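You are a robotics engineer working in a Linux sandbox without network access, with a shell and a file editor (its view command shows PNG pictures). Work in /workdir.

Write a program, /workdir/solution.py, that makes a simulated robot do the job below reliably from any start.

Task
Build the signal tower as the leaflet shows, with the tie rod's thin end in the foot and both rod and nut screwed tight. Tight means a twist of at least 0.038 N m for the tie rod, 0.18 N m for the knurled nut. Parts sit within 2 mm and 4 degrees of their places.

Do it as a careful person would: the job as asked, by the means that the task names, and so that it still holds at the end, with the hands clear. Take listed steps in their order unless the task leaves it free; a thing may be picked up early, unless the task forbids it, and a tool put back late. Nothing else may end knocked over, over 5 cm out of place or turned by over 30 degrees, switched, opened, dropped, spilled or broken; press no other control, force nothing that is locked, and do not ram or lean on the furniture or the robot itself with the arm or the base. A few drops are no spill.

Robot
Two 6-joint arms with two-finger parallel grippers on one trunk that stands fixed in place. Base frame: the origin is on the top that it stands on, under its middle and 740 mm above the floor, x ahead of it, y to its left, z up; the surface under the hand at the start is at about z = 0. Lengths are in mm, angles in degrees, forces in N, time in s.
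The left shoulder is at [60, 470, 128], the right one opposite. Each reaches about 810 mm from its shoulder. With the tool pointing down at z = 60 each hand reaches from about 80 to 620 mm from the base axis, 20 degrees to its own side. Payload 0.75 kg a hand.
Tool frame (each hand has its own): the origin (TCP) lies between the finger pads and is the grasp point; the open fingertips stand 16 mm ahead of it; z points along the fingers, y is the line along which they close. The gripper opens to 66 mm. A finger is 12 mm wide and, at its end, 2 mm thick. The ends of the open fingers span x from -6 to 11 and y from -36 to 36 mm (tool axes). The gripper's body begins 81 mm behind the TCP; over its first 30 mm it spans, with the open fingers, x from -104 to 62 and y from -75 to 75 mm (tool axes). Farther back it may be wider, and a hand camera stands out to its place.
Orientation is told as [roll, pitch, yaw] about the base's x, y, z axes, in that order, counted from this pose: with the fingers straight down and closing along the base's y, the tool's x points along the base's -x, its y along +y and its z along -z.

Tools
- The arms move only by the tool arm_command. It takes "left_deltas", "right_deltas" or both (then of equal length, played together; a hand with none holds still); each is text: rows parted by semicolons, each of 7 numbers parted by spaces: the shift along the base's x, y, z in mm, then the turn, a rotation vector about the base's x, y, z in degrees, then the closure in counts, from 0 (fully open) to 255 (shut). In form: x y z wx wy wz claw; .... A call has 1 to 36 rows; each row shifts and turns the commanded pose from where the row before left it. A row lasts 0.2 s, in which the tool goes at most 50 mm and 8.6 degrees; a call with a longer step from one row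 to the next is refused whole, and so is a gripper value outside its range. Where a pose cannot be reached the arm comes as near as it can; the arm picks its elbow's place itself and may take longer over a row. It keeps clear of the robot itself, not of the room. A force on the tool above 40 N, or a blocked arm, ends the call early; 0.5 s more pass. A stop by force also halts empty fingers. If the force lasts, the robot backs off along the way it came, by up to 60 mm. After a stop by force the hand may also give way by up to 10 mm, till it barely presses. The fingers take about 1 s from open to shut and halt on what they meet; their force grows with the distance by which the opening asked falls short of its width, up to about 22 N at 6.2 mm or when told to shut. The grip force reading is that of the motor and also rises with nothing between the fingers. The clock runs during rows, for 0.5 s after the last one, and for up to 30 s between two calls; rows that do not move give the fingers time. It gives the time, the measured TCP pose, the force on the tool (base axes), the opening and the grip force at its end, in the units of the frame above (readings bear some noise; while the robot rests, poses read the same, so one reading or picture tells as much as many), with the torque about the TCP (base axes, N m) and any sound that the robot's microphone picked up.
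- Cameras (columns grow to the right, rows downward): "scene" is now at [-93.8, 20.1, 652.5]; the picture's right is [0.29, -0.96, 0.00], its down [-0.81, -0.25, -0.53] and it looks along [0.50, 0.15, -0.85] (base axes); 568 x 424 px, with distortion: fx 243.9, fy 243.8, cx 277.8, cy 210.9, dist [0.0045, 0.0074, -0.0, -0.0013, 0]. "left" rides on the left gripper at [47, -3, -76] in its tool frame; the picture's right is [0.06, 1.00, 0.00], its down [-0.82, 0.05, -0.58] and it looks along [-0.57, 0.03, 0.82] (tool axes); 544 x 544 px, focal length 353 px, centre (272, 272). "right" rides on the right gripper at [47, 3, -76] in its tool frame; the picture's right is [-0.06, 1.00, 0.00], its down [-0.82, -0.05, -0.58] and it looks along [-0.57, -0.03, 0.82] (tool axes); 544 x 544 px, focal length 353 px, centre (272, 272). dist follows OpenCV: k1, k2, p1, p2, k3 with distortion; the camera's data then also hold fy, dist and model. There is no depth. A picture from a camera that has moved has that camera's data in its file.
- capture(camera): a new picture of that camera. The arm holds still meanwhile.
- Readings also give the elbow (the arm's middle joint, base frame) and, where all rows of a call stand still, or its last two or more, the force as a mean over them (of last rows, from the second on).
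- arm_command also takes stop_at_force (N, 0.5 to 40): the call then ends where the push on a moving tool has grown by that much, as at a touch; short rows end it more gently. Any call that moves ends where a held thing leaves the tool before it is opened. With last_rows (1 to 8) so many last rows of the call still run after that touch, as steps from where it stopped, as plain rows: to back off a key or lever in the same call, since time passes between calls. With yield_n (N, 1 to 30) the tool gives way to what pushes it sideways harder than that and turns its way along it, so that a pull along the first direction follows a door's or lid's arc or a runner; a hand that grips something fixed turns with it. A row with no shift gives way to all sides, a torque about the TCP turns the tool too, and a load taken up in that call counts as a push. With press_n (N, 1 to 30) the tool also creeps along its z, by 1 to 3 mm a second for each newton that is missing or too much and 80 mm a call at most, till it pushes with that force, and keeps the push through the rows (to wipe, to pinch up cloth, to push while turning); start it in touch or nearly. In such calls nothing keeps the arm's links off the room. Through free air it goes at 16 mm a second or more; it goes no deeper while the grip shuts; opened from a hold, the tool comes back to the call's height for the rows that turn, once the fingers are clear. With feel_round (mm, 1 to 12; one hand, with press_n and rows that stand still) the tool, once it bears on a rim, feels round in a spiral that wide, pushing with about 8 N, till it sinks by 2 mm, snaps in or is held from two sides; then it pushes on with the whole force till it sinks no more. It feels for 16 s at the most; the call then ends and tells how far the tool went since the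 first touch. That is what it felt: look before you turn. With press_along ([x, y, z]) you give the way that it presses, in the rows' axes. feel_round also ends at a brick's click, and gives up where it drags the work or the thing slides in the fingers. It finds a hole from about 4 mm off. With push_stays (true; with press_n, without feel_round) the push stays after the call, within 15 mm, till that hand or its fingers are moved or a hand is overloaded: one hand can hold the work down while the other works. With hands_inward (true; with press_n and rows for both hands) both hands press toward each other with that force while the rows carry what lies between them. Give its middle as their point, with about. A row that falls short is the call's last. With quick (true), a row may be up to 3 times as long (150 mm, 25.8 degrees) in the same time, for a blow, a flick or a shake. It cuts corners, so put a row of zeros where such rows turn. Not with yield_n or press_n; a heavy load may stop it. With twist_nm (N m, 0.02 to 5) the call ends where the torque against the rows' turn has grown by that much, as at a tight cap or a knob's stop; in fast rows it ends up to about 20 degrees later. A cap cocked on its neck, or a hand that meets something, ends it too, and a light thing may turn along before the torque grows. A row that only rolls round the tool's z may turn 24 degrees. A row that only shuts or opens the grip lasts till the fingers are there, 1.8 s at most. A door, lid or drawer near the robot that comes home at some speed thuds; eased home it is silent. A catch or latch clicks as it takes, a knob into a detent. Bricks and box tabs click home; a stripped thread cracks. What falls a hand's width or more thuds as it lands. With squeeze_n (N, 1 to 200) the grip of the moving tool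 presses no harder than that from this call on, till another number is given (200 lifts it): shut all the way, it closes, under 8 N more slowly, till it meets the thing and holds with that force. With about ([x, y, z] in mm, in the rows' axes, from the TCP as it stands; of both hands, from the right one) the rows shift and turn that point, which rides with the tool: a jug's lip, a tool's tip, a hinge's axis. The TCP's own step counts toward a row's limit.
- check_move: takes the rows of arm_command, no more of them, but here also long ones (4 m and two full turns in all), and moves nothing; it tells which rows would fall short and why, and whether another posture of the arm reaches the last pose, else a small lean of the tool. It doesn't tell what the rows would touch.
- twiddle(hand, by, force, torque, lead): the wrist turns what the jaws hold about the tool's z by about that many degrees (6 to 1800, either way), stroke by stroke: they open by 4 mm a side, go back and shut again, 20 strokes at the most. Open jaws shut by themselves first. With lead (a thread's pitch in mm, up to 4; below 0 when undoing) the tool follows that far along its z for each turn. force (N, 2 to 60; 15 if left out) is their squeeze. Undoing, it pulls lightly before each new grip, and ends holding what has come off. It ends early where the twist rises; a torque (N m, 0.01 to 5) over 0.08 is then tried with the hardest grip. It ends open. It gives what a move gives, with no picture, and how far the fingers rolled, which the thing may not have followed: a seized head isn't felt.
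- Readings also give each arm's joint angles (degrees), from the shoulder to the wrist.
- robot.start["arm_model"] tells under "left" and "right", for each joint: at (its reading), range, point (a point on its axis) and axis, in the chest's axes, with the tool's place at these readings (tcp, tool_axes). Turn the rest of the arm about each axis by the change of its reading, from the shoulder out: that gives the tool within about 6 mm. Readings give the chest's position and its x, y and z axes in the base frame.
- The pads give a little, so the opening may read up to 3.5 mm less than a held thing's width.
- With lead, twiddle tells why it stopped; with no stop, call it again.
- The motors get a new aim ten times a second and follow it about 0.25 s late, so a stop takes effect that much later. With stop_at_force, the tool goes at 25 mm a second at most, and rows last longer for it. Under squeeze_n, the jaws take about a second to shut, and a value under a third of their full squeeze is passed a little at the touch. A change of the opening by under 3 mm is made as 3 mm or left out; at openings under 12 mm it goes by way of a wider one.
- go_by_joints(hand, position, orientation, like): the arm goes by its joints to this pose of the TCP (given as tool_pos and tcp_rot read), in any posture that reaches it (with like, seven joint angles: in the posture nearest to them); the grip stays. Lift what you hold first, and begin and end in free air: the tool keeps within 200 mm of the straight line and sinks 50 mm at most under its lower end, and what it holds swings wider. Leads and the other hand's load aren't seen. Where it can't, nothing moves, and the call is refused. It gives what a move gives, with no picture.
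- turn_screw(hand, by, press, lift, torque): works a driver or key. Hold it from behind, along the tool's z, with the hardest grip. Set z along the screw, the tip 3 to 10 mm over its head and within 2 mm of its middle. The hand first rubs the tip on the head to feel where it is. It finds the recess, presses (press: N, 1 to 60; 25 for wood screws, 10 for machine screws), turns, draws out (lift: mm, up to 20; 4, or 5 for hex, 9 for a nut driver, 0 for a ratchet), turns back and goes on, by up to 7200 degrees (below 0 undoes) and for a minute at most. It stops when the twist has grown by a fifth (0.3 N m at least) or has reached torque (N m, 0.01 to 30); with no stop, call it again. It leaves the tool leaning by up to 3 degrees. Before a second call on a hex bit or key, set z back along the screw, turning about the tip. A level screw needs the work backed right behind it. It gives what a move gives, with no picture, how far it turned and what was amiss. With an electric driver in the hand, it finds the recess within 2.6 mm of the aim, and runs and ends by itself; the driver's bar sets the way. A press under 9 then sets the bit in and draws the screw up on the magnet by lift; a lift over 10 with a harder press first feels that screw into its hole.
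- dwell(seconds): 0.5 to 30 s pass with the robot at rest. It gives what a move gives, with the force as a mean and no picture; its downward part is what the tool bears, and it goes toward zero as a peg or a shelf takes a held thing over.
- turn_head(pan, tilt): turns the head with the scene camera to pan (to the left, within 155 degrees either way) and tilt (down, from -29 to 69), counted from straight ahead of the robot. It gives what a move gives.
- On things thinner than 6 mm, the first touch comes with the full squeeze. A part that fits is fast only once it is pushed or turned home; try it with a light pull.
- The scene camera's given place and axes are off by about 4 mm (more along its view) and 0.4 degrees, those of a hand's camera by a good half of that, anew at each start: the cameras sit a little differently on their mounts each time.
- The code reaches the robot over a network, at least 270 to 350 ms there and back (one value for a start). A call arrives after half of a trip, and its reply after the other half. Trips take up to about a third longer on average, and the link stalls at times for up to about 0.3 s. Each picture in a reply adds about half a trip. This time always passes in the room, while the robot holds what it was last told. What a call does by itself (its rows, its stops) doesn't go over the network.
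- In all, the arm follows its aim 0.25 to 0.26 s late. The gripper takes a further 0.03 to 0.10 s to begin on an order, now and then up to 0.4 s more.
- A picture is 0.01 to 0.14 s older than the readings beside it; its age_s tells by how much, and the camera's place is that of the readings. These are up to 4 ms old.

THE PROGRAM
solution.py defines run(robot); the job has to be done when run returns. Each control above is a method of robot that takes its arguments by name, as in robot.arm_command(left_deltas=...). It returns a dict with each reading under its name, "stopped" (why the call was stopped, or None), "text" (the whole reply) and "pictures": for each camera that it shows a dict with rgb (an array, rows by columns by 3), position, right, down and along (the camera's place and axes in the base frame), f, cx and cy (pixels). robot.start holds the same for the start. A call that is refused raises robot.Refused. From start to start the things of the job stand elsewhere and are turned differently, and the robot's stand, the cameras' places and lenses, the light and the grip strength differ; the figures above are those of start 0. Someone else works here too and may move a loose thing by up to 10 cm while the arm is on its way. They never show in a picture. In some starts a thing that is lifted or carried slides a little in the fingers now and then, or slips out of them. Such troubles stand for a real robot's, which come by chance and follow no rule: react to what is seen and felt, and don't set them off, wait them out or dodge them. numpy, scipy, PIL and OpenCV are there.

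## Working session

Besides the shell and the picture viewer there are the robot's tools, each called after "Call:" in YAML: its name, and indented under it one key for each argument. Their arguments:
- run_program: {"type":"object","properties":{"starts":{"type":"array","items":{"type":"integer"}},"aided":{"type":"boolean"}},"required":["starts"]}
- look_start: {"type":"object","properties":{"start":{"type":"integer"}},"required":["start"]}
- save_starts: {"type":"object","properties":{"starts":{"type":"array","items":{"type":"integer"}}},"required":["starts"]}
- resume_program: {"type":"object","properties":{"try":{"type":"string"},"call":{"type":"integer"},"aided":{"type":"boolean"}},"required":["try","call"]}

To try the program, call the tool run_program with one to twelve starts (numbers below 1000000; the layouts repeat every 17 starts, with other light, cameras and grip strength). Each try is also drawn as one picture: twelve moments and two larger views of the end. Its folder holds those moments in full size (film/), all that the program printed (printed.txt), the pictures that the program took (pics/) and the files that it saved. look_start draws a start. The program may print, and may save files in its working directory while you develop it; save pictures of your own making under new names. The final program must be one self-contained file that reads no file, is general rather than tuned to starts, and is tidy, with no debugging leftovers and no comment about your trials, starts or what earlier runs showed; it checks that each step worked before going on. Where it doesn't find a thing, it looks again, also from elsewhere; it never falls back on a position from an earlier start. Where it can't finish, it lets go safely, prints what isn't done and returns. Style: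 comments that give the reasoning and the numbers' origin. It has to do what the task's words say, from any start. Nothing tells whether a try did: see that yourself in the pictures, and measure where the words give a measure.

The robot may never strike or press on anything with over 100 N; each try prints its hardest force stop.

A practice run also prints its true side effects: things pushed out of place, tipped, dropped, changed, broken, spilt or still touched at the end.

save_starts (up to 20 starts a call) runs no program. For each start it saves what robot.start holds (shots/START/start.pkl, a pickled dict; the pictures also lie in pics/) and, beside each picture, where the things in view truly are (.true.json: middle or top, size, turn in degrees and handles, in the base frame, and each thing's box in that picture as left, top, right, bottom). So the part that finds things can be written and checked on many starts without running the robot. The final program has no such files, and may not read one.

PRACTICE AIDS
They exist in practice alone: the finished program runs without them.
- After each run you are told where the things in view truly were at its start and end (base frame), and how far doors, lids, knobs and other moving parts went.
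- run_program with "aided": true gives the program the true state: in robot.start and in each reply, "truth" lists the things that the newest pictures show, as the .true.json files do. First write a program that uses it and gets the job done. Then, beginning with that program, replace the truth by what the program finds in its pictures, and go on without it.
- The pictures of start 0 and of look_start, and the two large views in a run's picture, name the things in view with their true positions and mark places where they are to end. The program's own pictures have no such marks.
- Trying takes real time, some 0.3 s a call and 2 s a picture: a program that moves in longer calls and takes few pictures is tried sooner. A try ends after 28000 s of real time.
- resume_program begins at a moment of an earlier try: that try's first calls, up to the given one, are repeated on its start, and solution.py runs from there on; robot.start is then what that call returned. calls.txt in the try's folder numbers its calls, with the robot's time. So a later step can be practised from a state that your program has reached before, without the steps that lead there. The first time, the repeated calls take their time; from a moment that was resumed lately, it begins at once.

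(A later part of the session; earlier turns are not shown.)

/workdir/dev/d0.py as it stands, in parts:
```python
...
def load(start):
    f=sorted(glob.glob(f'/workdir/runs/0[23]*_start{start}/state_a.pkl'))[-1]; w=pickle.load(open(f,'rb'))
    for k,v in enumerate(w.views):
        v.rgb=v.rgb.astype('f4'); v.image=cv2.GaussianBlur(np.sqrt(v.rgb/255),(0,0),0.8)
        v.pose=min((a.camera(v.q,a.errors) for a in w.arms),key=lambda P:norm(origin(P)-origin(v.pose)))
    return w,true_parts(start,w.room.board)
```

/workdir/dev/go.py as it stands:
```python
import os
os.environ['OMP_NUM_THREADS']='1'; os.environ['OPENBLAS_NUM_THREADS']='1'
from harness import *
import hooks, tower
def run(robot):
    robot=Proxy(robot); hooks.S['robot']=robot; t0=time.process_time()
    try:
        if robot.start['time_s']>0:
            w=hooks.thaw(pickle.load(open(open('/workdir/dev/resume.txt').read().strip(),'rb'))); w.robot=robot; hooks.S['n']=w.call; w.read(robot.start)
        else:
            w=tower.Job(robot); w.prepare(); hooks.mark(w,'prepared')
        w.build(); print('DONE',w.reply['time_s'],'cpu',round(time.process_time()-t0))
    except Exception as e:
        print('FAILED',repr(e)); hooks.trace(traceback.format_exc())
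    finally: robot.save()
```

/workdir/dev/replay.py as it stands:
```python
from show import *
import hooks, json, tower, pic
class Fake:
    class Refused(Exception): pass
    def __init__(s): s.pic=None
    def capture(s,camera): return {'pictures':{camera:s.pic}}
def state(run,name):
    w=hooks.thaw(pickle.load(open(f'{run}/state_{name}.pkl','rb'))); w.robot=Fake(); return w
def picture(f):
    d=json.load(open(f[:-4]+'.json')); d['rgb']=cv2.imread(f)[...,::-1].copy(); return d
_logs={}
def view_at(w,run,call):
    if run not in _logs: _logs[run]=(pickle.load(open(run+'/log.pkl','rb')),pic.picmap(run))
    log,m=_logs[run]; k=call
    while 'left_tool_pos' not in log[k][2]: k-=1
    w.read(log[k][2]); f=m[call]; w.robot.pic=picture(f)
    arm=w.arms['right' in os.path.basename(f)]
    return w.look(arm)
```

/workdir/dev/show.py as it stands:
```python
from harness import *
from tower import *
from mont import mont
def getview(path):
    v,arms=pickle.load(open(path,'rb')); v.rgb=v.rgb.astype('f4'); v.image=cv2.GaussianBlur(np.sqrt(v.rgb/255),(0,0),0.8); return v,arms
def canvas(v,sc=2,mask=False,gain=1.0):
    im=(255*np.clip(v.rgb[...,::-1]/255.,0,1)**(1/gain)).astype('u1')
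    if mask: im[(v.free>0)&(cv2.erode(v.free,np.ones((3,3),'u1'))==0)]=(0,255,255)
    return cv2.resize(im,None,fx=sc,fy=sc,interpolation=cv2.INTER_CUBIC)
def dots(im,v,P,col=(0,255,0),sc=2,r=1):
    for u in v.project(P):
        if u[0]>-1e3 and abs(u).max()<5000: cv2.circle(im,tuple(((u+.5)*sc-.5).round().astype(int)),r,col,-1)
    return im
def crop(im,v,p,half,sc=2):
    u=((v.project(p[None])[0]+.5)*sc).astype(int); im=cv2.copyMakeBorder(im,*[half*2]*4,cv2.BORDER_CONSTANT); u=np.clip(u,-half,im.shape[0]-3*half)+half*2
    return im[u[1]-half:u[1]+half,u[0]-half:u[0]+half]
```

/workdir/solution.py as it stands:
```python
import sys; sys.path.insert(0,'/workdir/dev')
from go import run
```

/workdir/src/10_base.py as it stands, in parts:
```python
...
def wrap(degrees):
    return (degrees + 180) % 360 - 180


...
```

```bash
cd /workdir; for s in 18 24 25 29 31; do echo == $s; grep -E "lower|stroke|  rod 0|Trace|settled" runs/032_start$s/trace.txt | cut -c1-100 | awk '/stroke/ && / None$/ && $5>290 {next} {print}' | grep -E "settled|lower 23|stroke|rod" | sed 's/ None//' | paste -sd' ' | fold -w 230; done
```

```text
== 18
[88 197]   rod 0.93 [ 0.3  0.5 -1.4  0.  -0.4  0. ] tip [-0.6  0.  28.8] [101 220]   rod 0.89 [-0.3 -0.3 -0.1 -0.1  0.  -0. ] tip [-0.9 -1.8  2.5] [113 240]   rod 0.89 [ 0.1 -0.   0.1  0.  -0.   0. ] tip [-0.   0.8  3.8] [118 249]
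   rod 0.92 [ 2.9  0.1 -0.1 -0.1 -1.3  0. ] tip [ 0.4  0.2 -2.4] [157 397] stroke rod 108 7.0 [  0.5  -0.5 212.8] -0.12 stopped in row 9 (left hand): the torque grew [160 406] stroke rod 40 7.0 [ -0.   -0.8 212.7] 0.15 [163 413] s
troke rod 6 7.0 [  0.1  -0.9 212.4] -0.11 stopped in row 4 (left hand): the torque grew b [190 470] settled [ 0.4  0.  -0.1] [191 473] lower 233 [-0.6 -0.7  0.2] [0.3, 0.3, 1.6] [216 534] settled [ 0.2 -0.8  0.8] [217 536] lower 2
33 [ 1.  -0.9  1.7] [-1.0, -0.2, 1.6] [241 594] settled [ 0.5  0.3 -1. ] [242 596] lower 233 [-0.2 -0.1 -0.1] [0.4, 0.2, 2.0] [266 651] settled [-1.   0.   0.8] [267 654] lower 233 [ 0.8 -0.1  1.2] [2.5, -4.4, 1.9] [289 702] settl
ed [-0.2 -0.8 -0.2] [290 705] lower 233 [-0.6  0.4  0.8] [0.9, -1.1, 0.9] [312 751] settled [-0.5  0.  -0. ] [313 753] lower 233 [ 0.4 -0.1  0.8] [-0.3, -0.4, 2.4] [336 803] settled [0.4 0.7 0.7] [337 805] lower 233 [ 0.4 -0.   0.
5] [-0.2, 0.4, 2.8] [364 856] settled [-0.3 -0.4 -1.4] [365 858] lower 236 [0.  0.4 2.1] [1.7, -1.9, 5.3] [404 990] stroke nut 48 24.2 [ -0.9   0.4 250.8] -0.15 stopped in row 6 (left hand): the torque grew [407 1000] stroke nut 4
0 24.2 [ -0.1  -0.1 250.4] 0.23 [410 1009] stroke nut 26 24.2 [  0.    0.7 249.9] -0.27 stopped in row 9 (left hand): the torque gre
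== 24
[88 177]   rod 0.9 [-0.8  0.2 -0.  -0.  -0.2 -0. ] tip [-0.9  1.1 29.6] [97 193]   rod 0.88 [ 0.  -0.4 -0.6 -0.  -0.2  0. ] tip [1.1 0.4 5.1] [102 201]   rod 0.91 [-0.1 -0.1  0.3  0.   0.1 -0. ] tip [ 0.  -0.7  5.1] [107 213]   ro
d 0.86 [ 1.1  1.2  0.7  0.4 -0.4  0. ] tip [ 0.2  0.1 -2.7] [145 358] stroke rod 90 6.9 [  0.6  -0.4 215.7] -0.15 stopped in row 8 (left hand): the torque grew  [148 368] stroke rod 39 6.8 [  0.3  -0.8 215.6] 0.07 [151 377] stroke
 rod 17 6.9 [  0.1   0.2 214.8] -0.14 stopped in row 6 (left hand): the torque grew  [175 428] settled [-0.1  0.7  0.2] [176 430] lower 233 [-0.3  0.2 -0.7] [1.1, -1.6, 1.7] [202 492] settled [-0.4  0.2 -0.1] [203 494] lower 233 [
 0.2 -0.4  1.6] [0.0, -0.3, 2.3] [225 542] settled [ 0.1 -0.6 -0.2] [226 544] lower 233 [-0.4 -0.5  0.1] [1.1, -1.1, 0.8] [248 594] settled [-0.  -0.5 -0.2] [249 596] lower 233 [0.5 0.6 1. ] [0.2, -1.0, 2.0] [274 648] settled [ 0.
1 -0.7  0.3] [275 650] lower 233 [-0.   0.4  0.6] [2.3, -3.9, 1.3] [298 699] settled [ 0.2 -0.2 -0.5] [299 702] lower 233 [ 0.5 -1.2 -0.5] [0.0, -0.1, 1.1] [324 755] settled [ 0.9  0.5 -1.4] [325 758] lower 233 [1.  0.2 0.4] [-0.7
, 1.4, 2.2] [353 813] settled [ 0.1  0.5 -1.1] [354 815] lower 236 [ 0.2 -0.9  1.4] [1.3, 7.7, 3.7] [394 949] stroke nut 48 24.2 [  0.3   1.  252.9] -0.14 stopped in row 6 (left hand): the torque grew [397 959] stroke nut 39 24.3 
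[  0.   -0.6 250.3] 0.28 [400 966] stroke nut 15 24.2 [  0.    0.6 253.4] -0.23 stopped in row 6 (left hand): the torque grew
== 25
[90 203]   rod 0.91 [-0.5 -0.2 -0.2 -0.1 -0.3  0. ] tip [-0.7  1.6 30. ] [98 217]   rod 0.92 [ 0.1  0.2 -0.4  0.   0.1  0. ] tip [ 0.2 -0.3  3.4] [103 226]   rod 0.89 [ 1.3  0.8  0.6  0.6 -0.7 -0. ] tip [-0.   0.  -2.9] [140 372] 
stroke rod 76 6.6 [  0.7  -0.2 212.5] -0.07 stopped in row 7 (right hand): the torque grew [143 382] stroke rod 40 6.9 [  1.    0.7 212.5] 0.18 [146 389] stroke rod 4 6.9 [  0.2  -0.7 211.6] -0.14 stopped in row 4 (right hand): th
e torque grew  [168 436] settled [ 0.5 -0.1 -0.5] [169 439] lower 233 [-0.3 -0.1 -2. ] [0.1, 1.2, 1.6] [195 501] settled [-0.6 -0.9 -1.2] [196 504] lower 233 [ 0.9 -1.2 -0.8] [0.0, -0.7, 2.8] [223 569] settled [-0.8 -0.9 -0.7] [22
4 571] lower 233 [-1.5  0.6 -0.5] [0.8, 0.2, 1.3] [256 640] settled [-1.  -0.4  0.7] [257 642] lower 233 [-1.6 -0.1 -1.4] [0.0, -1.8, 1.4] [282 697] settled [-0.8 -0.9  0. ] [283 699] lower 233 [-0.7  0.3  2.2] [1.0, 1.2, 3.7] [30
8 755] settled [ 0.2 -0.2  0.1] [309 757] lower 233 [ 0.4 -0.   2.1] [-0.7, -0.5, 2.9] [335 815] settled [ 0.3 -0.7 -0.3] [336 817] lower 233 [-0.2 -0.7  5.7] [1.0, 5.1, 3.0] [345 834] settled [-0.6  0.7  0.2] [346 836] lower 233 
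[ 0.3 -0.3  0.4] [0.7, 0.5, 2.6] [371 885] settled [ 0.4 -0.3  0.4] [372 887] lower 236 [0.3 0.1 1.7] [2.9, 3.0, 2.9] [410 1018] stroke nut 133 24.1 [  0.4  -0.8 251.2] -0.17 stopped in row 10 (right hand): the torque  [413 1026] 
stroke nut 26 24.1 [ -0.5  -1.4 252.6] -0.27 stopped in row 10 (right hand): the torque g
== 29
[87 203]   rod 0.84 [-0.9 -0.7  0.3 -0.1 -0.2 -0. ] tip [-1.3  1.  31. ] [98 221]   rod 0.86 [ 0.1 -0.3 -0.3 -0.  -0.2  0. ] tip [0.9 0.5 3.9] [110 241]   rod 0.89 [0.1 0.4 0.1 0.  0.1 0. ] tip [0.6 0.  4.3] [115 250]   rod 0.9 [ 
0.3  0.4  0.1  0.4 -0.1 -0. ] tip [ 0.2  0.  -2.6] [159 399] stroke rod 105 6.9 [ -0.6   0.4 214.1] -0.15 stopped in row 9 (left hand): the torque grew [162 407] stroke rod 39 6.9 [ -0.4  -0.6 213.8] 0.17 [165 414] stroke rod 6 6.
9 [ -0.4   0.2 213.8] -0.08 stopped in row 4 (left hand): the torque grew b [190 466] settled [-0.2  1.1  0.9] [191 469] lower 233 [-1.   0.2  1.2] [0.1, 0.8, 1.7] [219 535] settled [1.1 0.2 1. ] [220 538] lower 233 [ 0.1 -0.5  6.
5] [-1.1, -1.9, 5.5] [229 552] settled [ 0.4 -0.4 -0.1] [230 555] lower 233 [ 0.8 -2.   7. ] [-2.6, -0.2, 9.1] [239 570] settled [ 1.  -0.4 -0.3] [240 573] lower 233 [ 1.5 -1.6  7.5] [-2.5, 0.5, 9.5] [249 587] settled [ 0.4 -0.1  
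1.1] [250 589] lower 233 [0.8 0.2 1.1] [0.4, -0.7, 1.7] [275 648] settled [ 0.4 -0.3 -0.5] [276 650] lower 233 [-0.4  0.8  0.7] [1.4, -0.4, 1.5] [301 707] settled [0.9 0.2 0.3] [302 709] lower 233 [0.2 0.2 0.1] [0.9, -0.9, 0.8] [3
25 756] settled [-0.9  0.3  0.1] [326 758] lower 233 [-0.1 -0.1  0.4] [0.6, -0.7, 2.6] [349 806] settled [-0.9  0.7  0.1] [350 809] lower 233 [ 0.4 -0.4  2.2] [1.1, 1.6, 2.0] [381 869] settled [-1.2 -1.2 -2.8] [382 871] lower 233 
[-1.2  0.5  1.8] [0.6, 1.4, 2.1] [410 925] settled [-0.2  0.5  1.2] [411 927] lower 236 [0.6 0.2 1.4] [-0.1, 1.8, 5.6] [449 1056] stroke nut 55 24.3 [  0.2   1.1 254. ] -0.14 stopped in row 6 (left hand): the torque gre [452 1066]
 stroke nut 39 24.9 [ -0.4   0.4 253.2] 0.24 [455 1073] stroke nut 10 24.4 [ -0.6   1.8 253.8] -0.14 stopped in row 5 (left hand): the torque gre
== 31
[86 202]   rod 0.93 [ 0.7  0.  -0.9  0.  -0.5 -0. ] tip [-0.   0.5 29.3] [92 213]   rod 0.91 [-0.  -0.1  0.   0.   0.   0. ] tip [ 0.4 -0.8  4.2] [97 225]   rod 0.88 [ 0.7  0.8  0.3  0.4 -0.4  0. ] tip [-0. -0. -3.] [134 362] stro
ke rod 115 6.7 [  0.1   0.7 215.9] -0.15 stopped in row 9 (right hand): the torque gre [137 371] stroke rod 40 7.0 [  0.6   0.9 215.8] 0.12 [140 379] stroke rod 9 7.0 [  0.   -0.  215.8] -0.1 stopped in row 4 (right hand): the tor
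que grew b [161 428] settled [0.1 0.4 0.1] [162 431] lower 233 [0.1 0.3 1.4] [-1.5, -0.3, 2.1] [187 494] settled [ 1.  -0.4 -1.2] [188 496] lower 233 [ 0.1 -0.3  1.3] [3.8, -5.7, 1.5] [211 551] settled [0.3 0.8 0. ] [212 554] lowe
r 233 [-0.8  0.6 -0.6] [-0.3, 1.1, 1.1] [235 604] settled [ 0.1 -0.3 -0.9] [236 607] lower 233 [ 0.1 -0.2  0.2] [-0.4, 0.7, 1.9] [259 655] settled [ 0.2 -0.3 -0.8] [260 658] lower 233 [ 0.1  0.1 -0.4] [0.7, -0.8, 0.7] [282 705] se
ttled [-0.3  0.4 -0.6] [283 707] lower 233 [-0.7  0.6 -1.2] [2.8, -4.7, 1.2] [307 758] settled [ 0.4  1.1 -1. ] [308 761] lower 233 [-0.6 -0.   0.5] [0.5, 0.3, 1.9] [335 811] settled [ 0.6  0.  -0.8] [336 813] lower 236 [ 0.3 -0.1
  1.5] [3.7, 5.0, 2.8] [373 940] stroke nut 74 24.2 [ -0.5  -0.5 255.2] -0.11 stopped in row 7 (right hand): the torque gre [376 951] stroke nut 39 24.2 [  2.1  -1.2 253.5] 0.26 [379 958] stroke nut 15 24.2 [  1.2  -1.5 255.5] -0.
25 stopped in row 6 (right hand): the torque gre
```

```bash
cd /workdir; cat > dev/q5.py <<'E'
from replay import *
def things(r):
    t=r.get('truth') or []; t=t['things'] if isinstance(t,dict) else t
    return {x['name']:x for x in t}
if __name__=='__main__':
  for run in sys.argv[1:]:
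    log=pickle.load(open(run+'/log.pkl','rb')); print(run)
    ks=[k for k,l in enumerate(log) if 'twist_nm' in l[1]]
    for k in ks:
        n,kw,r=log[k]; a='left' if 'left_deltas' in kw else 'right'; T=things(r); T0=things(log[k-1][2])
        print(k,kw['twist_nm'],'wrist',round(abs(r[a+'_joint angles'][-1]-log[k-1][2][a+'_joint angles'][-1])),'M',log[k-1][2][a+'_moment'][2],r[a+'_moment'][2],bool(r['stopped']),*[f"{m[-4:]} {T0[m].get('turn')}>{T[m].get('turn')} z{T[m]['centre'][2]}" for m in ('tie rod','knurled nut','tower foot') if m in T and m in T0])
  print(T['tie rod'])
E
python3 dev/q5.py runs/032_start18 runs/032_start31
```

```text
runs/032_start18
136 0.03 wrist 300 M -0.09 0.04 False  rod None>None z155.0  nut None>None z17.0 foot None>None z36.0
139 0.03 wrist 299 M -0.02 0.04 False  rod None>None z154.0  nut None>None z17.0 foot None>None z36.0
142 0.03 wrist 299 M -0.06 0.08 False  rod None>None z153.0  nut None>None z17.0 foot None>None z36.0
145 0.03 wrist 299 M -0.05 0.07 False  rod None>None z152.0  nut None>None z17.0 foot None>None z36.0
148 0.03 wrist 299 M -0.06 0.05 False  rod None>None z152.0  nut None>None z17.0 foot None>None z36.0
151 0.03 wrist 299 M -0.08 0.08 False  rod None>None z151.0  nut None>None z17.0 foot None>None z36.0
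154 0.03 wrist 299 M -0.07 0.06 False  rod None>None z150.0  nut None>None z17.0 foot None>None z36.0
157 0.03 wrist 108 M -0.05 -0.12 True  rod None>None z150.0  nut None>None z17.0 foot None>None z36.0
160 0.04 wrist 40 M 0.06 0.15 False  rod None>None z150.0  nut None>None z17.0 foot None>None z36.0
163 0.04 wrist 6 M -0.09 -0.11 True  rod None>None z150.0  nut None>None z17.0 foot None>None z36.0
383 0.06 wrist 299 M -0.07 0.08 False  rod None>None z150.0  nut None>None z252.0 foot None>None z36.0
386 0.06 wrist 298 M -0.02 0.09 False  rod None>None z150.0  nut None>None z251.0 foot None>None z36.0
389 0.06 wrist 299 M -0.05 0.07 False  rod None>None z150.0  nut None>None z250.0 foot None>None z36.0
392 0.06 wrist 299 M -0.07 0.08 False  rod None>None z150.0  nut None>None z249.0 foot None>None z36.0
395 0.06 wrist 299 M -0.05 0.1 False  rod None>None z150.0  nut None>None z248.0 foot None>None z36.0
398 0.06 wrist 298 M -0.03 0.06 False  rod None>None z150.0  nut None>None z247.0 foot None>None z36.0
401 0.06 wrist 299 M -0.06 0.06 False  rod None>None z150.0  nut None>None z246.0 foot None>None z36.0
404 0.06 wrist 48 M -0.07 -0.15 True  rod None>None z150.0  nut None>None z246.0 foot None>None z36.0
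407 0.205 wrist 40 M 0.05 0.23 False  rod None>None z150.0  nut None>None z246.0 foot None>None z36.0
410 0.205 wrist 26 M -0.16 -0.27 True  rod None>None z150.0  nut None>None z246.0 foot None>None z36.0
runs/032_start31
113 0.03 wrist 299 M -0.02 0.05 False  rod None>None z155.0  nut None>None z17.0 foot None>None z36.0
116 0.03 wrist 299 M 0.02 0.04 False  rod None>None z154.0  nut None>None z17.0 foot None>None z36.0
119 0.03 wrist 299 M -0.07 0.02 False  rod None>None z153.0  nut None>None z17.0 foot None>None z36.0
122 0.03 wrist 300 M -0.05 0.06 False  rod None>None z153.0  nut None>None z17.0 foot None>None z36.0
125 0.03 wrist 299 M -0.07 0.04 False  rod None>None z152.0  nut None>None z17.0 foot None>None z36.0
128 0.03 wrist 299 M -0.05 0.02 False  rod None>None z151.0  nut None>None z17.0 foot None>None z36.0
131 0.03 wrist 299 M -0.07 0.01 False  rod None>None z150.0  nut None>None z17.0 foot None>None z36.0
134 0.03 wrist 115 M -0.05 -0.15 True  rod None>None z150.0  nut None>None z17.0 foot None>None z36.0
137 0.04 wrist 40 M 0.08 0.12 False  rod None>None z150.0  nut None>None z17.0 foot None>None z36.0
140 0.04 wrist 9 M -0.04 -0.1 True  rod None>None z150.0  nut None>None z17.0 foot None>None z36.0
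352 0.06 wrist 299 M -0.05 0.03 False  rod None>None z150.0  nut None>None z252.0 foot None>None z36.0
355 0.06 wrist 299 M -0.02 0.01 False  rod None>None z150.0  nut None>None z251.0 foot None>None z36.0
358 0.06 wrist 299 M -0.03 0.04 False  rod None>None z150.0  nut None>None z250.0 foot None>None z36.0
361 0.06 wrist 299 M -0.04 0.01 False  rod None>None z150.0  nut None>None z249.0 foot None>None z36.0
364 0.06 wrist 299 M -0.08 -0.01 False  rod None>None z150.0  nut None>None z248.0 foot None>None z36.0
367 0.06 wrist 299 M -0.03 0.03 False  rod None>None z150.0  nut None>None z247.0 foot None>None z36.0
370 0.06 wrist 299 M 0.0 0.08 False  rod None>None z150.0  nut None>None z246.0 foot None>None z36.0
373 0.06 wrist 74 M -0.09 -0.11 True  rod None>None z150.0  nut None>None z246.0 foot None>None z36.0
376 0.205 wrist 39 M 0.02 0.26 False  rod None>None z150.0  nut None>None z246.0 foot None>None z36.0
379 0.205 wrist 15 M -0.05 -0.25 True  rod None>None z150.0  nut None>None z246.0 foot None>None z36.0
{'name': 'tie rod', 'centre': [267.0, -32.0, 150.0], 'size': [8.0, 8.0, 204.0], 'yaw': 177.0, 'tilt': 0, 'foot_top_z': [48.0, 252.0]}
```

```bash
cd /workdir; sed -i "s/get('turn')/get('yaw')/g" dev/q5.py; python3 dev/q5.py runs/032_start18 runs/032_start31 runs/032_start25 runs/032_start24 runs/032_start29 runs/031_start{0,3,10} | awk '$4<290 || NF<5' | cut -c1-150; python3 - <<'E'
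import pickle
log=pickle.load(open('/workdir/runs/032_start18/log.pkl','rb'))
for k in (157,160,163,410): print(log[k][2]['stopped'], log[k][1]['left_deltas'][:200])
E
```

```text
runs/032_start18
157 0.03 wrist 108 M -0.05 -0.12 True  rod -101.0>-166.0 z150.0  nut 0.0>0.0 z17.0 foot -90.0>-90.0 z36.0
160 0.04 wrist 40 M 0.06 0.15 False  rod -166.0>-166.0 z150.0  nut 0.0>0.0 z17.0 foot -90.0>-90.0 z36.0
163 0.04 wrist 6 M -0.09 -0.11 True  rod -166.0>-166.0 z150.0  nut 0.0>0.0 z17.0 foot -90.0>-90.0 z36.0
404 0.06 wrist 48 M -0.07 -0.15 True  rod -166.0>-166.0 z150.0  nut 2.0>-46.0 z246.0 foot -90.0>-90.0 z36.0
407 0.205 wrist 40 M 0.05 0.23 False  rod -166.0>-166.0 z150.0  nut -46.0>-80.0 z246.0 foot -90.0>-90.0 z36.0
410 0.205 wrist 26 M -0.16 -0.27 True  rod -166.0>-166.0 z150.0  nut -80.0>-95.0 z246.0 foot -90.0>-90.0 z36.0
runs/032_start31
134 0.03 wrist 115 M -0.05 -0.15 True  rod -99.0>-174.0 z150.0  nut 8.0>8.0 z17.0 foot -90.0>-90.0 z36.0
137 0.04 wrist 40 M 0.08 0.12 False  rod -174.0>-180.0 z150.0  nut 8.0>8.0 z17.0 foot -90.0>-90.0 z36.0
140 0.04 wrist 9 M -0.04 -0.1 True  rod -180.0>-180.0 z150.0  nut 8.0>8.0 z17.0 foot -90.0>-90.0 z36.0
373 0.06 wrist 74 M -0.09 -0.11 True  rod 178.0>178.0 z150.0  nut 49.0>-25.0 z246.0 foot -92.0>-92.0 z36.0
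376 0.205 wrist 39 M 0.02 0.26 False  rod 178.0>177.0 z150.0  nut -25.0>-61.0 z246.0 foot -92.0>-94.0 z36.0
379 0.205 wrist 15 M -0.05 -0.25 True  rod 177.0>177.0 z150.0  nut -61.0>-67.0 z246.0 foot -94.0>-94.0 z36.0
runs/032_start25
140 0.03 wrist 76 M -0.01 -0.07 True  rod -92.0>-166.0 z150.0  nut 97.0>97.0 z17.0 foot -90.0>-90.0 z36.0
143 0.04 wrist 40 M 0.08 0.18 False  rod -166.0>-166.0 z150.0  nut 97.0>97.0 z17.0 foot -90.0>-90.0 z36.0
146 0.04 wrist 4 M -0.06 -0.14 True  rod -166.0>-166.0 z150.0  nut 97.0>97.0 z17.0 foot -90.0>-90.0 z36.0
410 0.06 wrist 132 M -0.08 -0.17 True  rod -166.0>-166.0 z150.0  nut 117.0>-16.0 z246.0 foot -91.0>-91.0 z36.0
413 0.205 wrist 26 M -0.15 -0.27 True  rod -166.0>-166.0 z150.0  nut -16.0>-39.0 z246.0 foot -91.0>-91.0 z36.0
runs/032_start24
145 0.03 wrist 90 M -0.05 -0.15 True  rod -110.0>-171.0 z150.0  nut 95.0>95.0 z17.0 foot -90.0>-90.0 z36.0
148 0.04 wrist 40 M 0.1 0.07 False  rod -171.0>-171.0 z150.0  nut 95.0>95.0 z17.0 foot -90.0>-90.0 z36.0
151 0.04 wrist 17 M -0.06 -0.14 True  rod -171.0>-171.0 z150.0  nut 95.0>95.0 z17.0 foot -90.0>-90.0 z36.0
394 0.06 wrist 48 M -0.04 -0.14 True  rod -171.0>-171.0 z150.0  nut -23.0>-71.0 z246.0 foot -90.0>-90.0 z36.0
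397 0.205 wrist 39 M 0.05 0.28 False  rod -171.0>-171.0 z150.0  nut -71.0>-103.0 z246.0 foot -90.0>-90.0 z36.0
400 0.205 wrist 15 M -0.07 -0.23 True  rod -171.0>-171.0 z150.0  nut -103.0>-109.0 z246.0 foot -90.0>-90.0 z36.0
runs/032_start29
159 0.03 wrist 105 M -0.05 -0.15 True  rod -91.0>-166.0 z150.0  nut -54.0>-54.0 z17.0 foot -90.0>-90.0 z36.0
162 0.04 wrist 40 M 0.09 0.17 False  rod -166.0>-166.0 z150.0  nut -54.0>-54.0 z17.0 foot -90.0>-90.0 z36.0
165 0.04 wrist 6 M -0.03 -0.08 True  rod -166.0>-166.0 z150.0  nut -54.0>-54.0 z17.0 foot -90.0>-90.0 z36.0
449 0.06 wrist 55 M -0.05 -0.14 True  rod -166.0>-166.0 z150.0  nut -31.0>-86.0 z246.0 foot -90.0>-90.0 z36.0
452 0.205 wrist 39 M 0.05 0.24 False  rod -166.0>-166.0 z150.0  nut -86.0>-125.0 z246.0 foot -90.0>-90.0 z36.0
455 0.205 wrist 10 M -0.05 -0.14 True  rod -166.0>-166.0 z150.0  nut -125.0>-136.0 z246.0 foot -90.0>-90.0 z36.0
runs/031_start0
100 0.03 wrist 135 M -0.06 -0.08 True  rod -109.0>175.0 z150.0  nut 97.0>97.0 z17.0 foot -90.0>-91.0 z36.0
103 0.04 wrist 39 M -0.07 -0.09 True  rod 175.0>175.0 z150.0  nut 97.0>97.0 z17.0 foot -91.0>-91.0 z36.0
320 0.06 wrist 36 M -0.03 -0.08 True  rod 174.0>174.0 z150.0  nut -142.0>-178.0 z246.0 foot -91.0>-92.0 z36.0
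323 0.205 wrist 40 M 0.06 0.3 False  rod 174.0>174.0 z150.0  nut -178.0>142.0 z246.0 foot -92.0>-92.0 z36.0
326 0.205 wrist 19 M -0.03 -0.15 True  rod 174.0>174.0 z150.0  nut 142.0>132.0 z246.0 foot -92.0>-92.0 z36.0
runs/031_start3
99 0.03 wrist 101 M -0.03 -0.05 True  rod -96.0>-166.0 z150.0  nut 147.0>147.0 z17.0 foot -90.0>-91.0 z36.0
102 0.04 wrist 32 M 0.04 -0.06 True  rod -166.0>-166.0 z150.0  nut 147.0>147.0 z17.0 foot -91.0>-91.0 z36.0
321 0.06 wrist 54 M -0.08 -0.15 True  rod -166.0>-166.0 z150.0  nut -159.0>147.0 z246.0 foot -91.0>-91.0 z36.0
324 0.205 wrist 40 M 0.05 0.09 False  rod -166.0>-167.0 z150.0  nut 147.0>117.0 z246.0 foot -91.0>-91.0 z36.0
327 0.205 wrist 34 M 0.0 -0.19 True  rod -166.0>-167.0 z150.0  nut 117.0>97.0 z246.0 foot -91.0>-91.0 z36.0
runs/031_start10
118 0.03 wrist 80 M -0.08 -0.12 True  rod -102.0>-165.0 z150.0  nut 75.0>75.0 z8.0 foot -90.0>-90.0 z36.0
121 0.04 wrist 15 M 0.08 -0.09 True  rod -165.0>-165.0 z150.0  nut 75.0>75.0 z8.0 foot -90.0>-90.0 z36.0
373 0.06 wrist 56 M -0.07 -0.15 True  rod -165.0>-165.0 z150.0  nut 34.0>-21.0 z246.0 foot -90.0>-90.0 z36.0
376 0.205 wrist 39 M 0.05 0.26 False  rod -165.0>-165.0 z150.0  nut -21.0>-59.0 z246.0 foot -90.0>-91.0 z36.0
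379 0.205 wrist 7 M -0.02 -0.13 True  rod -165.0>-165.0 z150.0  nut -60.0>-67.0 z246.0 foot -91.0>-91.0 z36.0
{'name': 'tie rod', 'centre': [165.0, 20.0, 150.0], 'size': [8.0, 8.0, 204.0], 'yaw': -165.0, 'tilt': 0, 'foot_top_z': [48.0, 252.0]}
stopped in row 9 (left hand): the torque grew by the amount asked; the commanded pose is now the measured one 0.0000 0.0000 0.0000 0.0000 -0.0000 -0.0000 255;0.0000 0.0000 0.0000 0.3254 -0.2889 -5.9842 255;0.0000 0.0000 0.0000 0.3254 -0.2889 -5.9842 255;0.0000 0.0000 0.0000 0.6508 -0.5777 -11.9684 255;0.0000 
None 0.0000 0.0000 0.0000 -0.0000 0.0000 0.0000 255;0.0000 0.0000 0.0000 0.2289 -0.1987 -3.9885 255;0.0000 0.0000 0.0000 0.2289 -0.1987 -3.9885 255;0.0000 0.0000 0.0000 0.2289 -0.1987 -3.9885 255;0.0000 0.
stopped in row 4 (left hand): the torque grew by the amount asked; the commanded pose is now the measured one 0.0000 0.0000 0.0000 -0.0000 0.0000 0.0000 255;0.0000 0.0000 0.0000 0.2289 -0.1987 -3.9885 255;0.0000 0.0000 0.0000 0.2289 -0.1987 -3.9885 255;0.0000 0.0000 0.0000 0.2289 -0.1987 -3.9885 255;0.0000 0.
stopped in row 9 (left hand): the torque grew by the amount asked; the commanded pose is now the measured one 0.0000 0.0000 0.0000 -0.0000 0.0000 -0.0000 255;0.0000 0.0000 0.0000 0.2062 -0.2155 -3.9889 255;0.0000 0.0000 0.0000 0.2062 -0.2155 -3.9889 255;0.0000 0.0000 0.0000 0.2062 -0.2155 -3.9889 255;0.0000 0
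```

```bash
cd /workdir; cat > dev/q6.py <<'E'
from q5 import *
for run in sys.argv[1:]:
    log=pickle.load(open(run+'/log.pkl','rb'))
    for name,lim in (('tie rod',(0,0.05)),('knurled nut',(0.05,1))):
        ks=[k for k,l in enumerate(log) if lim[0]<l[1].get('twist_nm',-1)<lim[1]]
        if not ks: continue
        y=lambda k,n=name: things(log[k][2])[n]['yaw']
        seq=[y(ks[0]-j) for j in (14,8,3,1)]; tot=0; steps=[]; prev=y(ks[0]-1)
        for k in ks:
            a='left' if 'left_deltas' in log[k][1] else 'right'; wr=abs(log[k][2][a+'_joint angles'][-1]-log[k-1][2][a+'_joint angles'][-1])
            d=wr+wrap(prev-y(k)-wr); tot+=d; steps.append(f"{d:.0f}/{wr:.0f}"); prev=y(k)
        print(run[-7:],name[-3:],seq,' '.join(steps),'total',round(tot),'grip',log[ks[0]][2][a+'_gripper_force'])
E
python3 dev/q6.py runs/032_start{18,31,25,24,29} runs/031_start{0,3,10,5}; ls dev/j*.py dev/s*.py dev/t*.py; grep -l twist_nm dev/*.py; grep -l twiddle dev/*.py
```

```text
start18 rod [-167.0, -167.0, -167.0, -167.0] 300/300 299/299 300/299 299/299 299/299 299/299 298/299 65/108 0/40 -0/6 total 2159 grip 33.4
start18 nut [-59.0, -59.0, -59.0, -59.0] 299/299 299/298 300/299 300/299 300/299 300/298 301/299 48/48 34/40 15/26 total 2196 grip 32.9
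start31 rod [-165.0, -165.0, -165.0, -165.0] 298/299 299/299 299/299 299/300 300/299 299/299 300/299 75/115 6/40 -0/9 total 2175 grip 33.3
start31 nut [-19.0, -19.0, -19.0, -19.0] 297/299 298/299 297/299 300/299 300/299 300/299 300/299 74/74 36/39 6/15 total 2208 grip 32.9
start25 rod [-165.0, -165.0, -165.0, -165.0] 297/299 296/299 299/299 299/299 298/299 299/299 299/299 74/76 0/40 0/4 total 2161 grip 33.5
start25 nut [58.0, 58.0, 58.0, 58.0] 300/299 301/299 301/299 300/299 299/299 300/299 300/299 133/132 23/26 total 2257 grip 32.9
start24 rod [-171.0, -171.0, -171.0, -170.0] 299/299 300/299 300/299 300/299 300/299 300/299 301/299 61/90 0/40 0/17 total 2161 grip 32.8
start24 nut [-81.0, -81.0, -81.0, -81.0] 300/299 300/299 300/299 300/299 301/299 300/299 300/299 49/48 32/39 6/15 total 2188 grip 33.0
start29 rod [-165.0, -165.0, -165.0, -165.0] 299/299 299/299 297/299 296/299 298/299 299/299 298/299 75/105 0/40 -0/6 total 2161 grip 31.3
start29 nut [-99.0, -99.0, -99.0, -98.0] 297/299 298/299 299/299 299/299 300/299 300/300 300/299 55/55 39/39 11/10 total 2198 grip 31.4
_start0 rod [-169.0, -169.0, -169.0, -169.0] 300/299 301/300 299/299 300/299 300/299 300/299 300/299 76/135 0/39 total 2176 grip 21.7
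_start0 nut [166.0, 165.0, 165.0, 165.0] 300/299 301/299 302/299 302/300 301/299 300/299 300/299 37/36 40/40 10/19 total 2193 grip 22.2
_start3 rod [-165.0, -165.0, -165.0, -165.0] 298/299 298/299 299/299 299/299 299/299 299/299 300/300 69/101 -0/32 total 2161 grip 29.8
_start3 nut [132.0, 132.0, 132.0, 132.0] 298/299 298/299 297/299 299/299 299/299 299/299 301/299 54/54 30/40 20/34 total 2195 grip 29.5
start10 rod [-165.0, -165.0, -165.0, -165.0] 300/299 300/299 300/299 299/299 300/299 299/299 299/299 63/80 0/15 total 2160 grip 32.3
start10 nut [-37.0, -37.0, -37.0, -37.0] 297/299 296/299 298/299 298/299 300/299 299/299 300/299 56/56 38/39 8/7 total 2190 grip 31.9
_start5 rod [-169.0, -169.0, -169.0, -168.0] 301/300 299/299 300/299 299/299 301/299 300/299 299/299 59/57 3/40 -2/2 total 2159 grip 33.4
dev/j1.py
dev/j2.py
dev/j3.py
dev/s1.py
dev/s2.py
dev/s3.py
dev/s4.py
dev/s5.py
dev/s6.py
dev/s7.py
dev/s8.py
dev/s9.py
dev/show.py
dev/t1.py
dev/t2.py
dev/t3.py
dev/t4.py
dev/t5.py
dev/t6.py
dev/t7.py
dev/t8.py
dev/t9.py
dev/tower.py
dev/e9.py
dev/q5.py
dev/q6.py
dev/tower.py
dev/x3.py
dev/x4.py
dev/e6.py
dev/e8.py
```

```bash
cd /workdir; cat dev/x3.py dev/x4.py | cut -c1-260; for r in runs/02[0-7]_start0; do echo $r $(cat $r/solution.py | head -2 | tr '\n' ' '); done
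```

```text
from x2 import *
def tr(w):
    r=[l[2] for l in w.robot.log if l[0]=='capture'][-1]; t=r.get('truth'); t=t['things'] if isinstance(t,dict) else t
    return [(x['name'][-4:],x['centre'],x['yaw']) for x in t if any(k in x['name'] for k in ('nut','foot','cover'))]
def run(robot):
    robot=Proxy(robot)
    try:
        w=reshape(restore('/workdir/runs/022_start0/state_i.pkl',robot)); L,R=w.arms; w.read(robot.start); W=w.tower
        w.room.things['foot']=(W,26,0,252); w.park(R); w.grip(L,40)
        def G(W,h):
            T=tool_pose(apply(W,Z[None]*h)[0],AZ,0); return T[np.argmax(T[:,:3,0]@(origin(L.nominal_base)-origin(W)))]
        h=SEATS['nut']+22.5
        w.travel(L,L.joints(G(W,h+12)@shift(X*50))); v=w.look(L); keep(w,v,'top')
        W2,s,cov=fit_shape(Shape.stack([(FOOT,0)]+[(SHAPES[n],SEATS[n]+(6.7 if n=='nut' else 0)) for n in SHAPES]),W,[v],[3,3,1,.3]); print('tower',origin(W2),apply(W2,Z[None]*h),s,np.sqrt(np.diag(cov)),bool(v.registered),L.q)
        T=G(W2,h); w.straight(L,shift(Z*8)@T,10); w.straight(L,T,5); print(w.settle(L,np.zeros(3),origin(T),.8)); w.G=T; checkpoint(w,'j'); total=0; q=L.q.copy()
        def roll(angles,gap=None,**o): return w.send(L,L.resting(np.array([np.r_[q[:5],a] for a in angles])),gap if gap is None else int(255*(1-gap/66)),**o)
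        for k in range(12):
            roll(np.linspace(L.q[5],-150,16),0); v=w.look(L); keep(w,v,f'n{k}'); print('   ',tr(w)); q0=L.q[5]; t0=w.reply['time_s']; g=L.gap
            stop=roll(-150+np.cumsum([0,6,6,12]+[23]*12),twist_nm=.06); total+=L.q[5]-q0
            print(f'{k} gap {g} turned {L.q[5]-q0:.0f} total {total:.0f} dt {w.reply["time_s"]-t0:.1f}',origin(L.tool()),w.reply['left_moment'][2],w.reply['left_wrist_force'],stop)
            if stop: break
            roll([150],36)
        v=w.look(L); print('   ',tr(w)); checkpoint(w,'k')
    finally: robot.save()
from x3 import *
def run(robot):
    robot=Proxy(robot)
    try:
        w=reshape(restore('/workdir/runs/025_start0/state_k.pkl',robot)); L,R=w.arms; w.read(robot.start); W=w.tower; L.command=L.resting(L.q)
        def roll(angles,gap=None,**o): return w.send(L,L.command@turn(2,np.array(angles)-L.read_joints(L.command)[5]),gap if gap is None else int(255*(1-gap/66)),**o)
        for tw in (.1,.15,.2,.22,.25,.3,.4):
            roll([L.q[5]],36); roll(np.linspace(L.q[5],-40,6),0); q0=L.q[5]; t0=w.reply['time_s']; g=L.gap; m0=w.reply['left_moment'][2]
            stop=roll(-40+np.arange(16)*4,twist_nm=tw)
            print(f'tw {tw} gap {g} turned {L.q[5]-q0:.0f} dt {w.reply["time_s"]-t0:.1f}',origin(L.tool()),m0,w.reply['left_moment'][2],w.reply['left_wrist_force'],(stop or '')[:70],extra(w.reply)[60:])
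            v=w.look(L); print('   ',tr(w))
        roll([L.q[5]],36); v=w.look(L); print('   ',tr(w))
    finally: robot.save()
runs/020_start0 import sys; sys.path.insert(0,'/workdir/dev') from x1 import run
runs/021_start0 import sys; sys.path.insert(0,'/workdir/dev') from x1 import run
runs/022_start0 import sys; sys.path.insert(0,'/workdir/dev') from x2 import run
runs/023_start0 import sys; sys.path.insert(0,'/workdir/dev') from x3 import run
runs/024_start0 import sys; sys.path.insert(0,'/workdir/dev') from x3 import run
runs/025_start0 import sys; sys.path.insert(0,'/workdir/dev') from x3 import run
runs/026_start0 import sys; sys.path.insert(0,'/workdir/dev') from x4 import run
runs/027_start0 import sys; sys.path.insert(0,'/workdir/dev') from x4 import run
```

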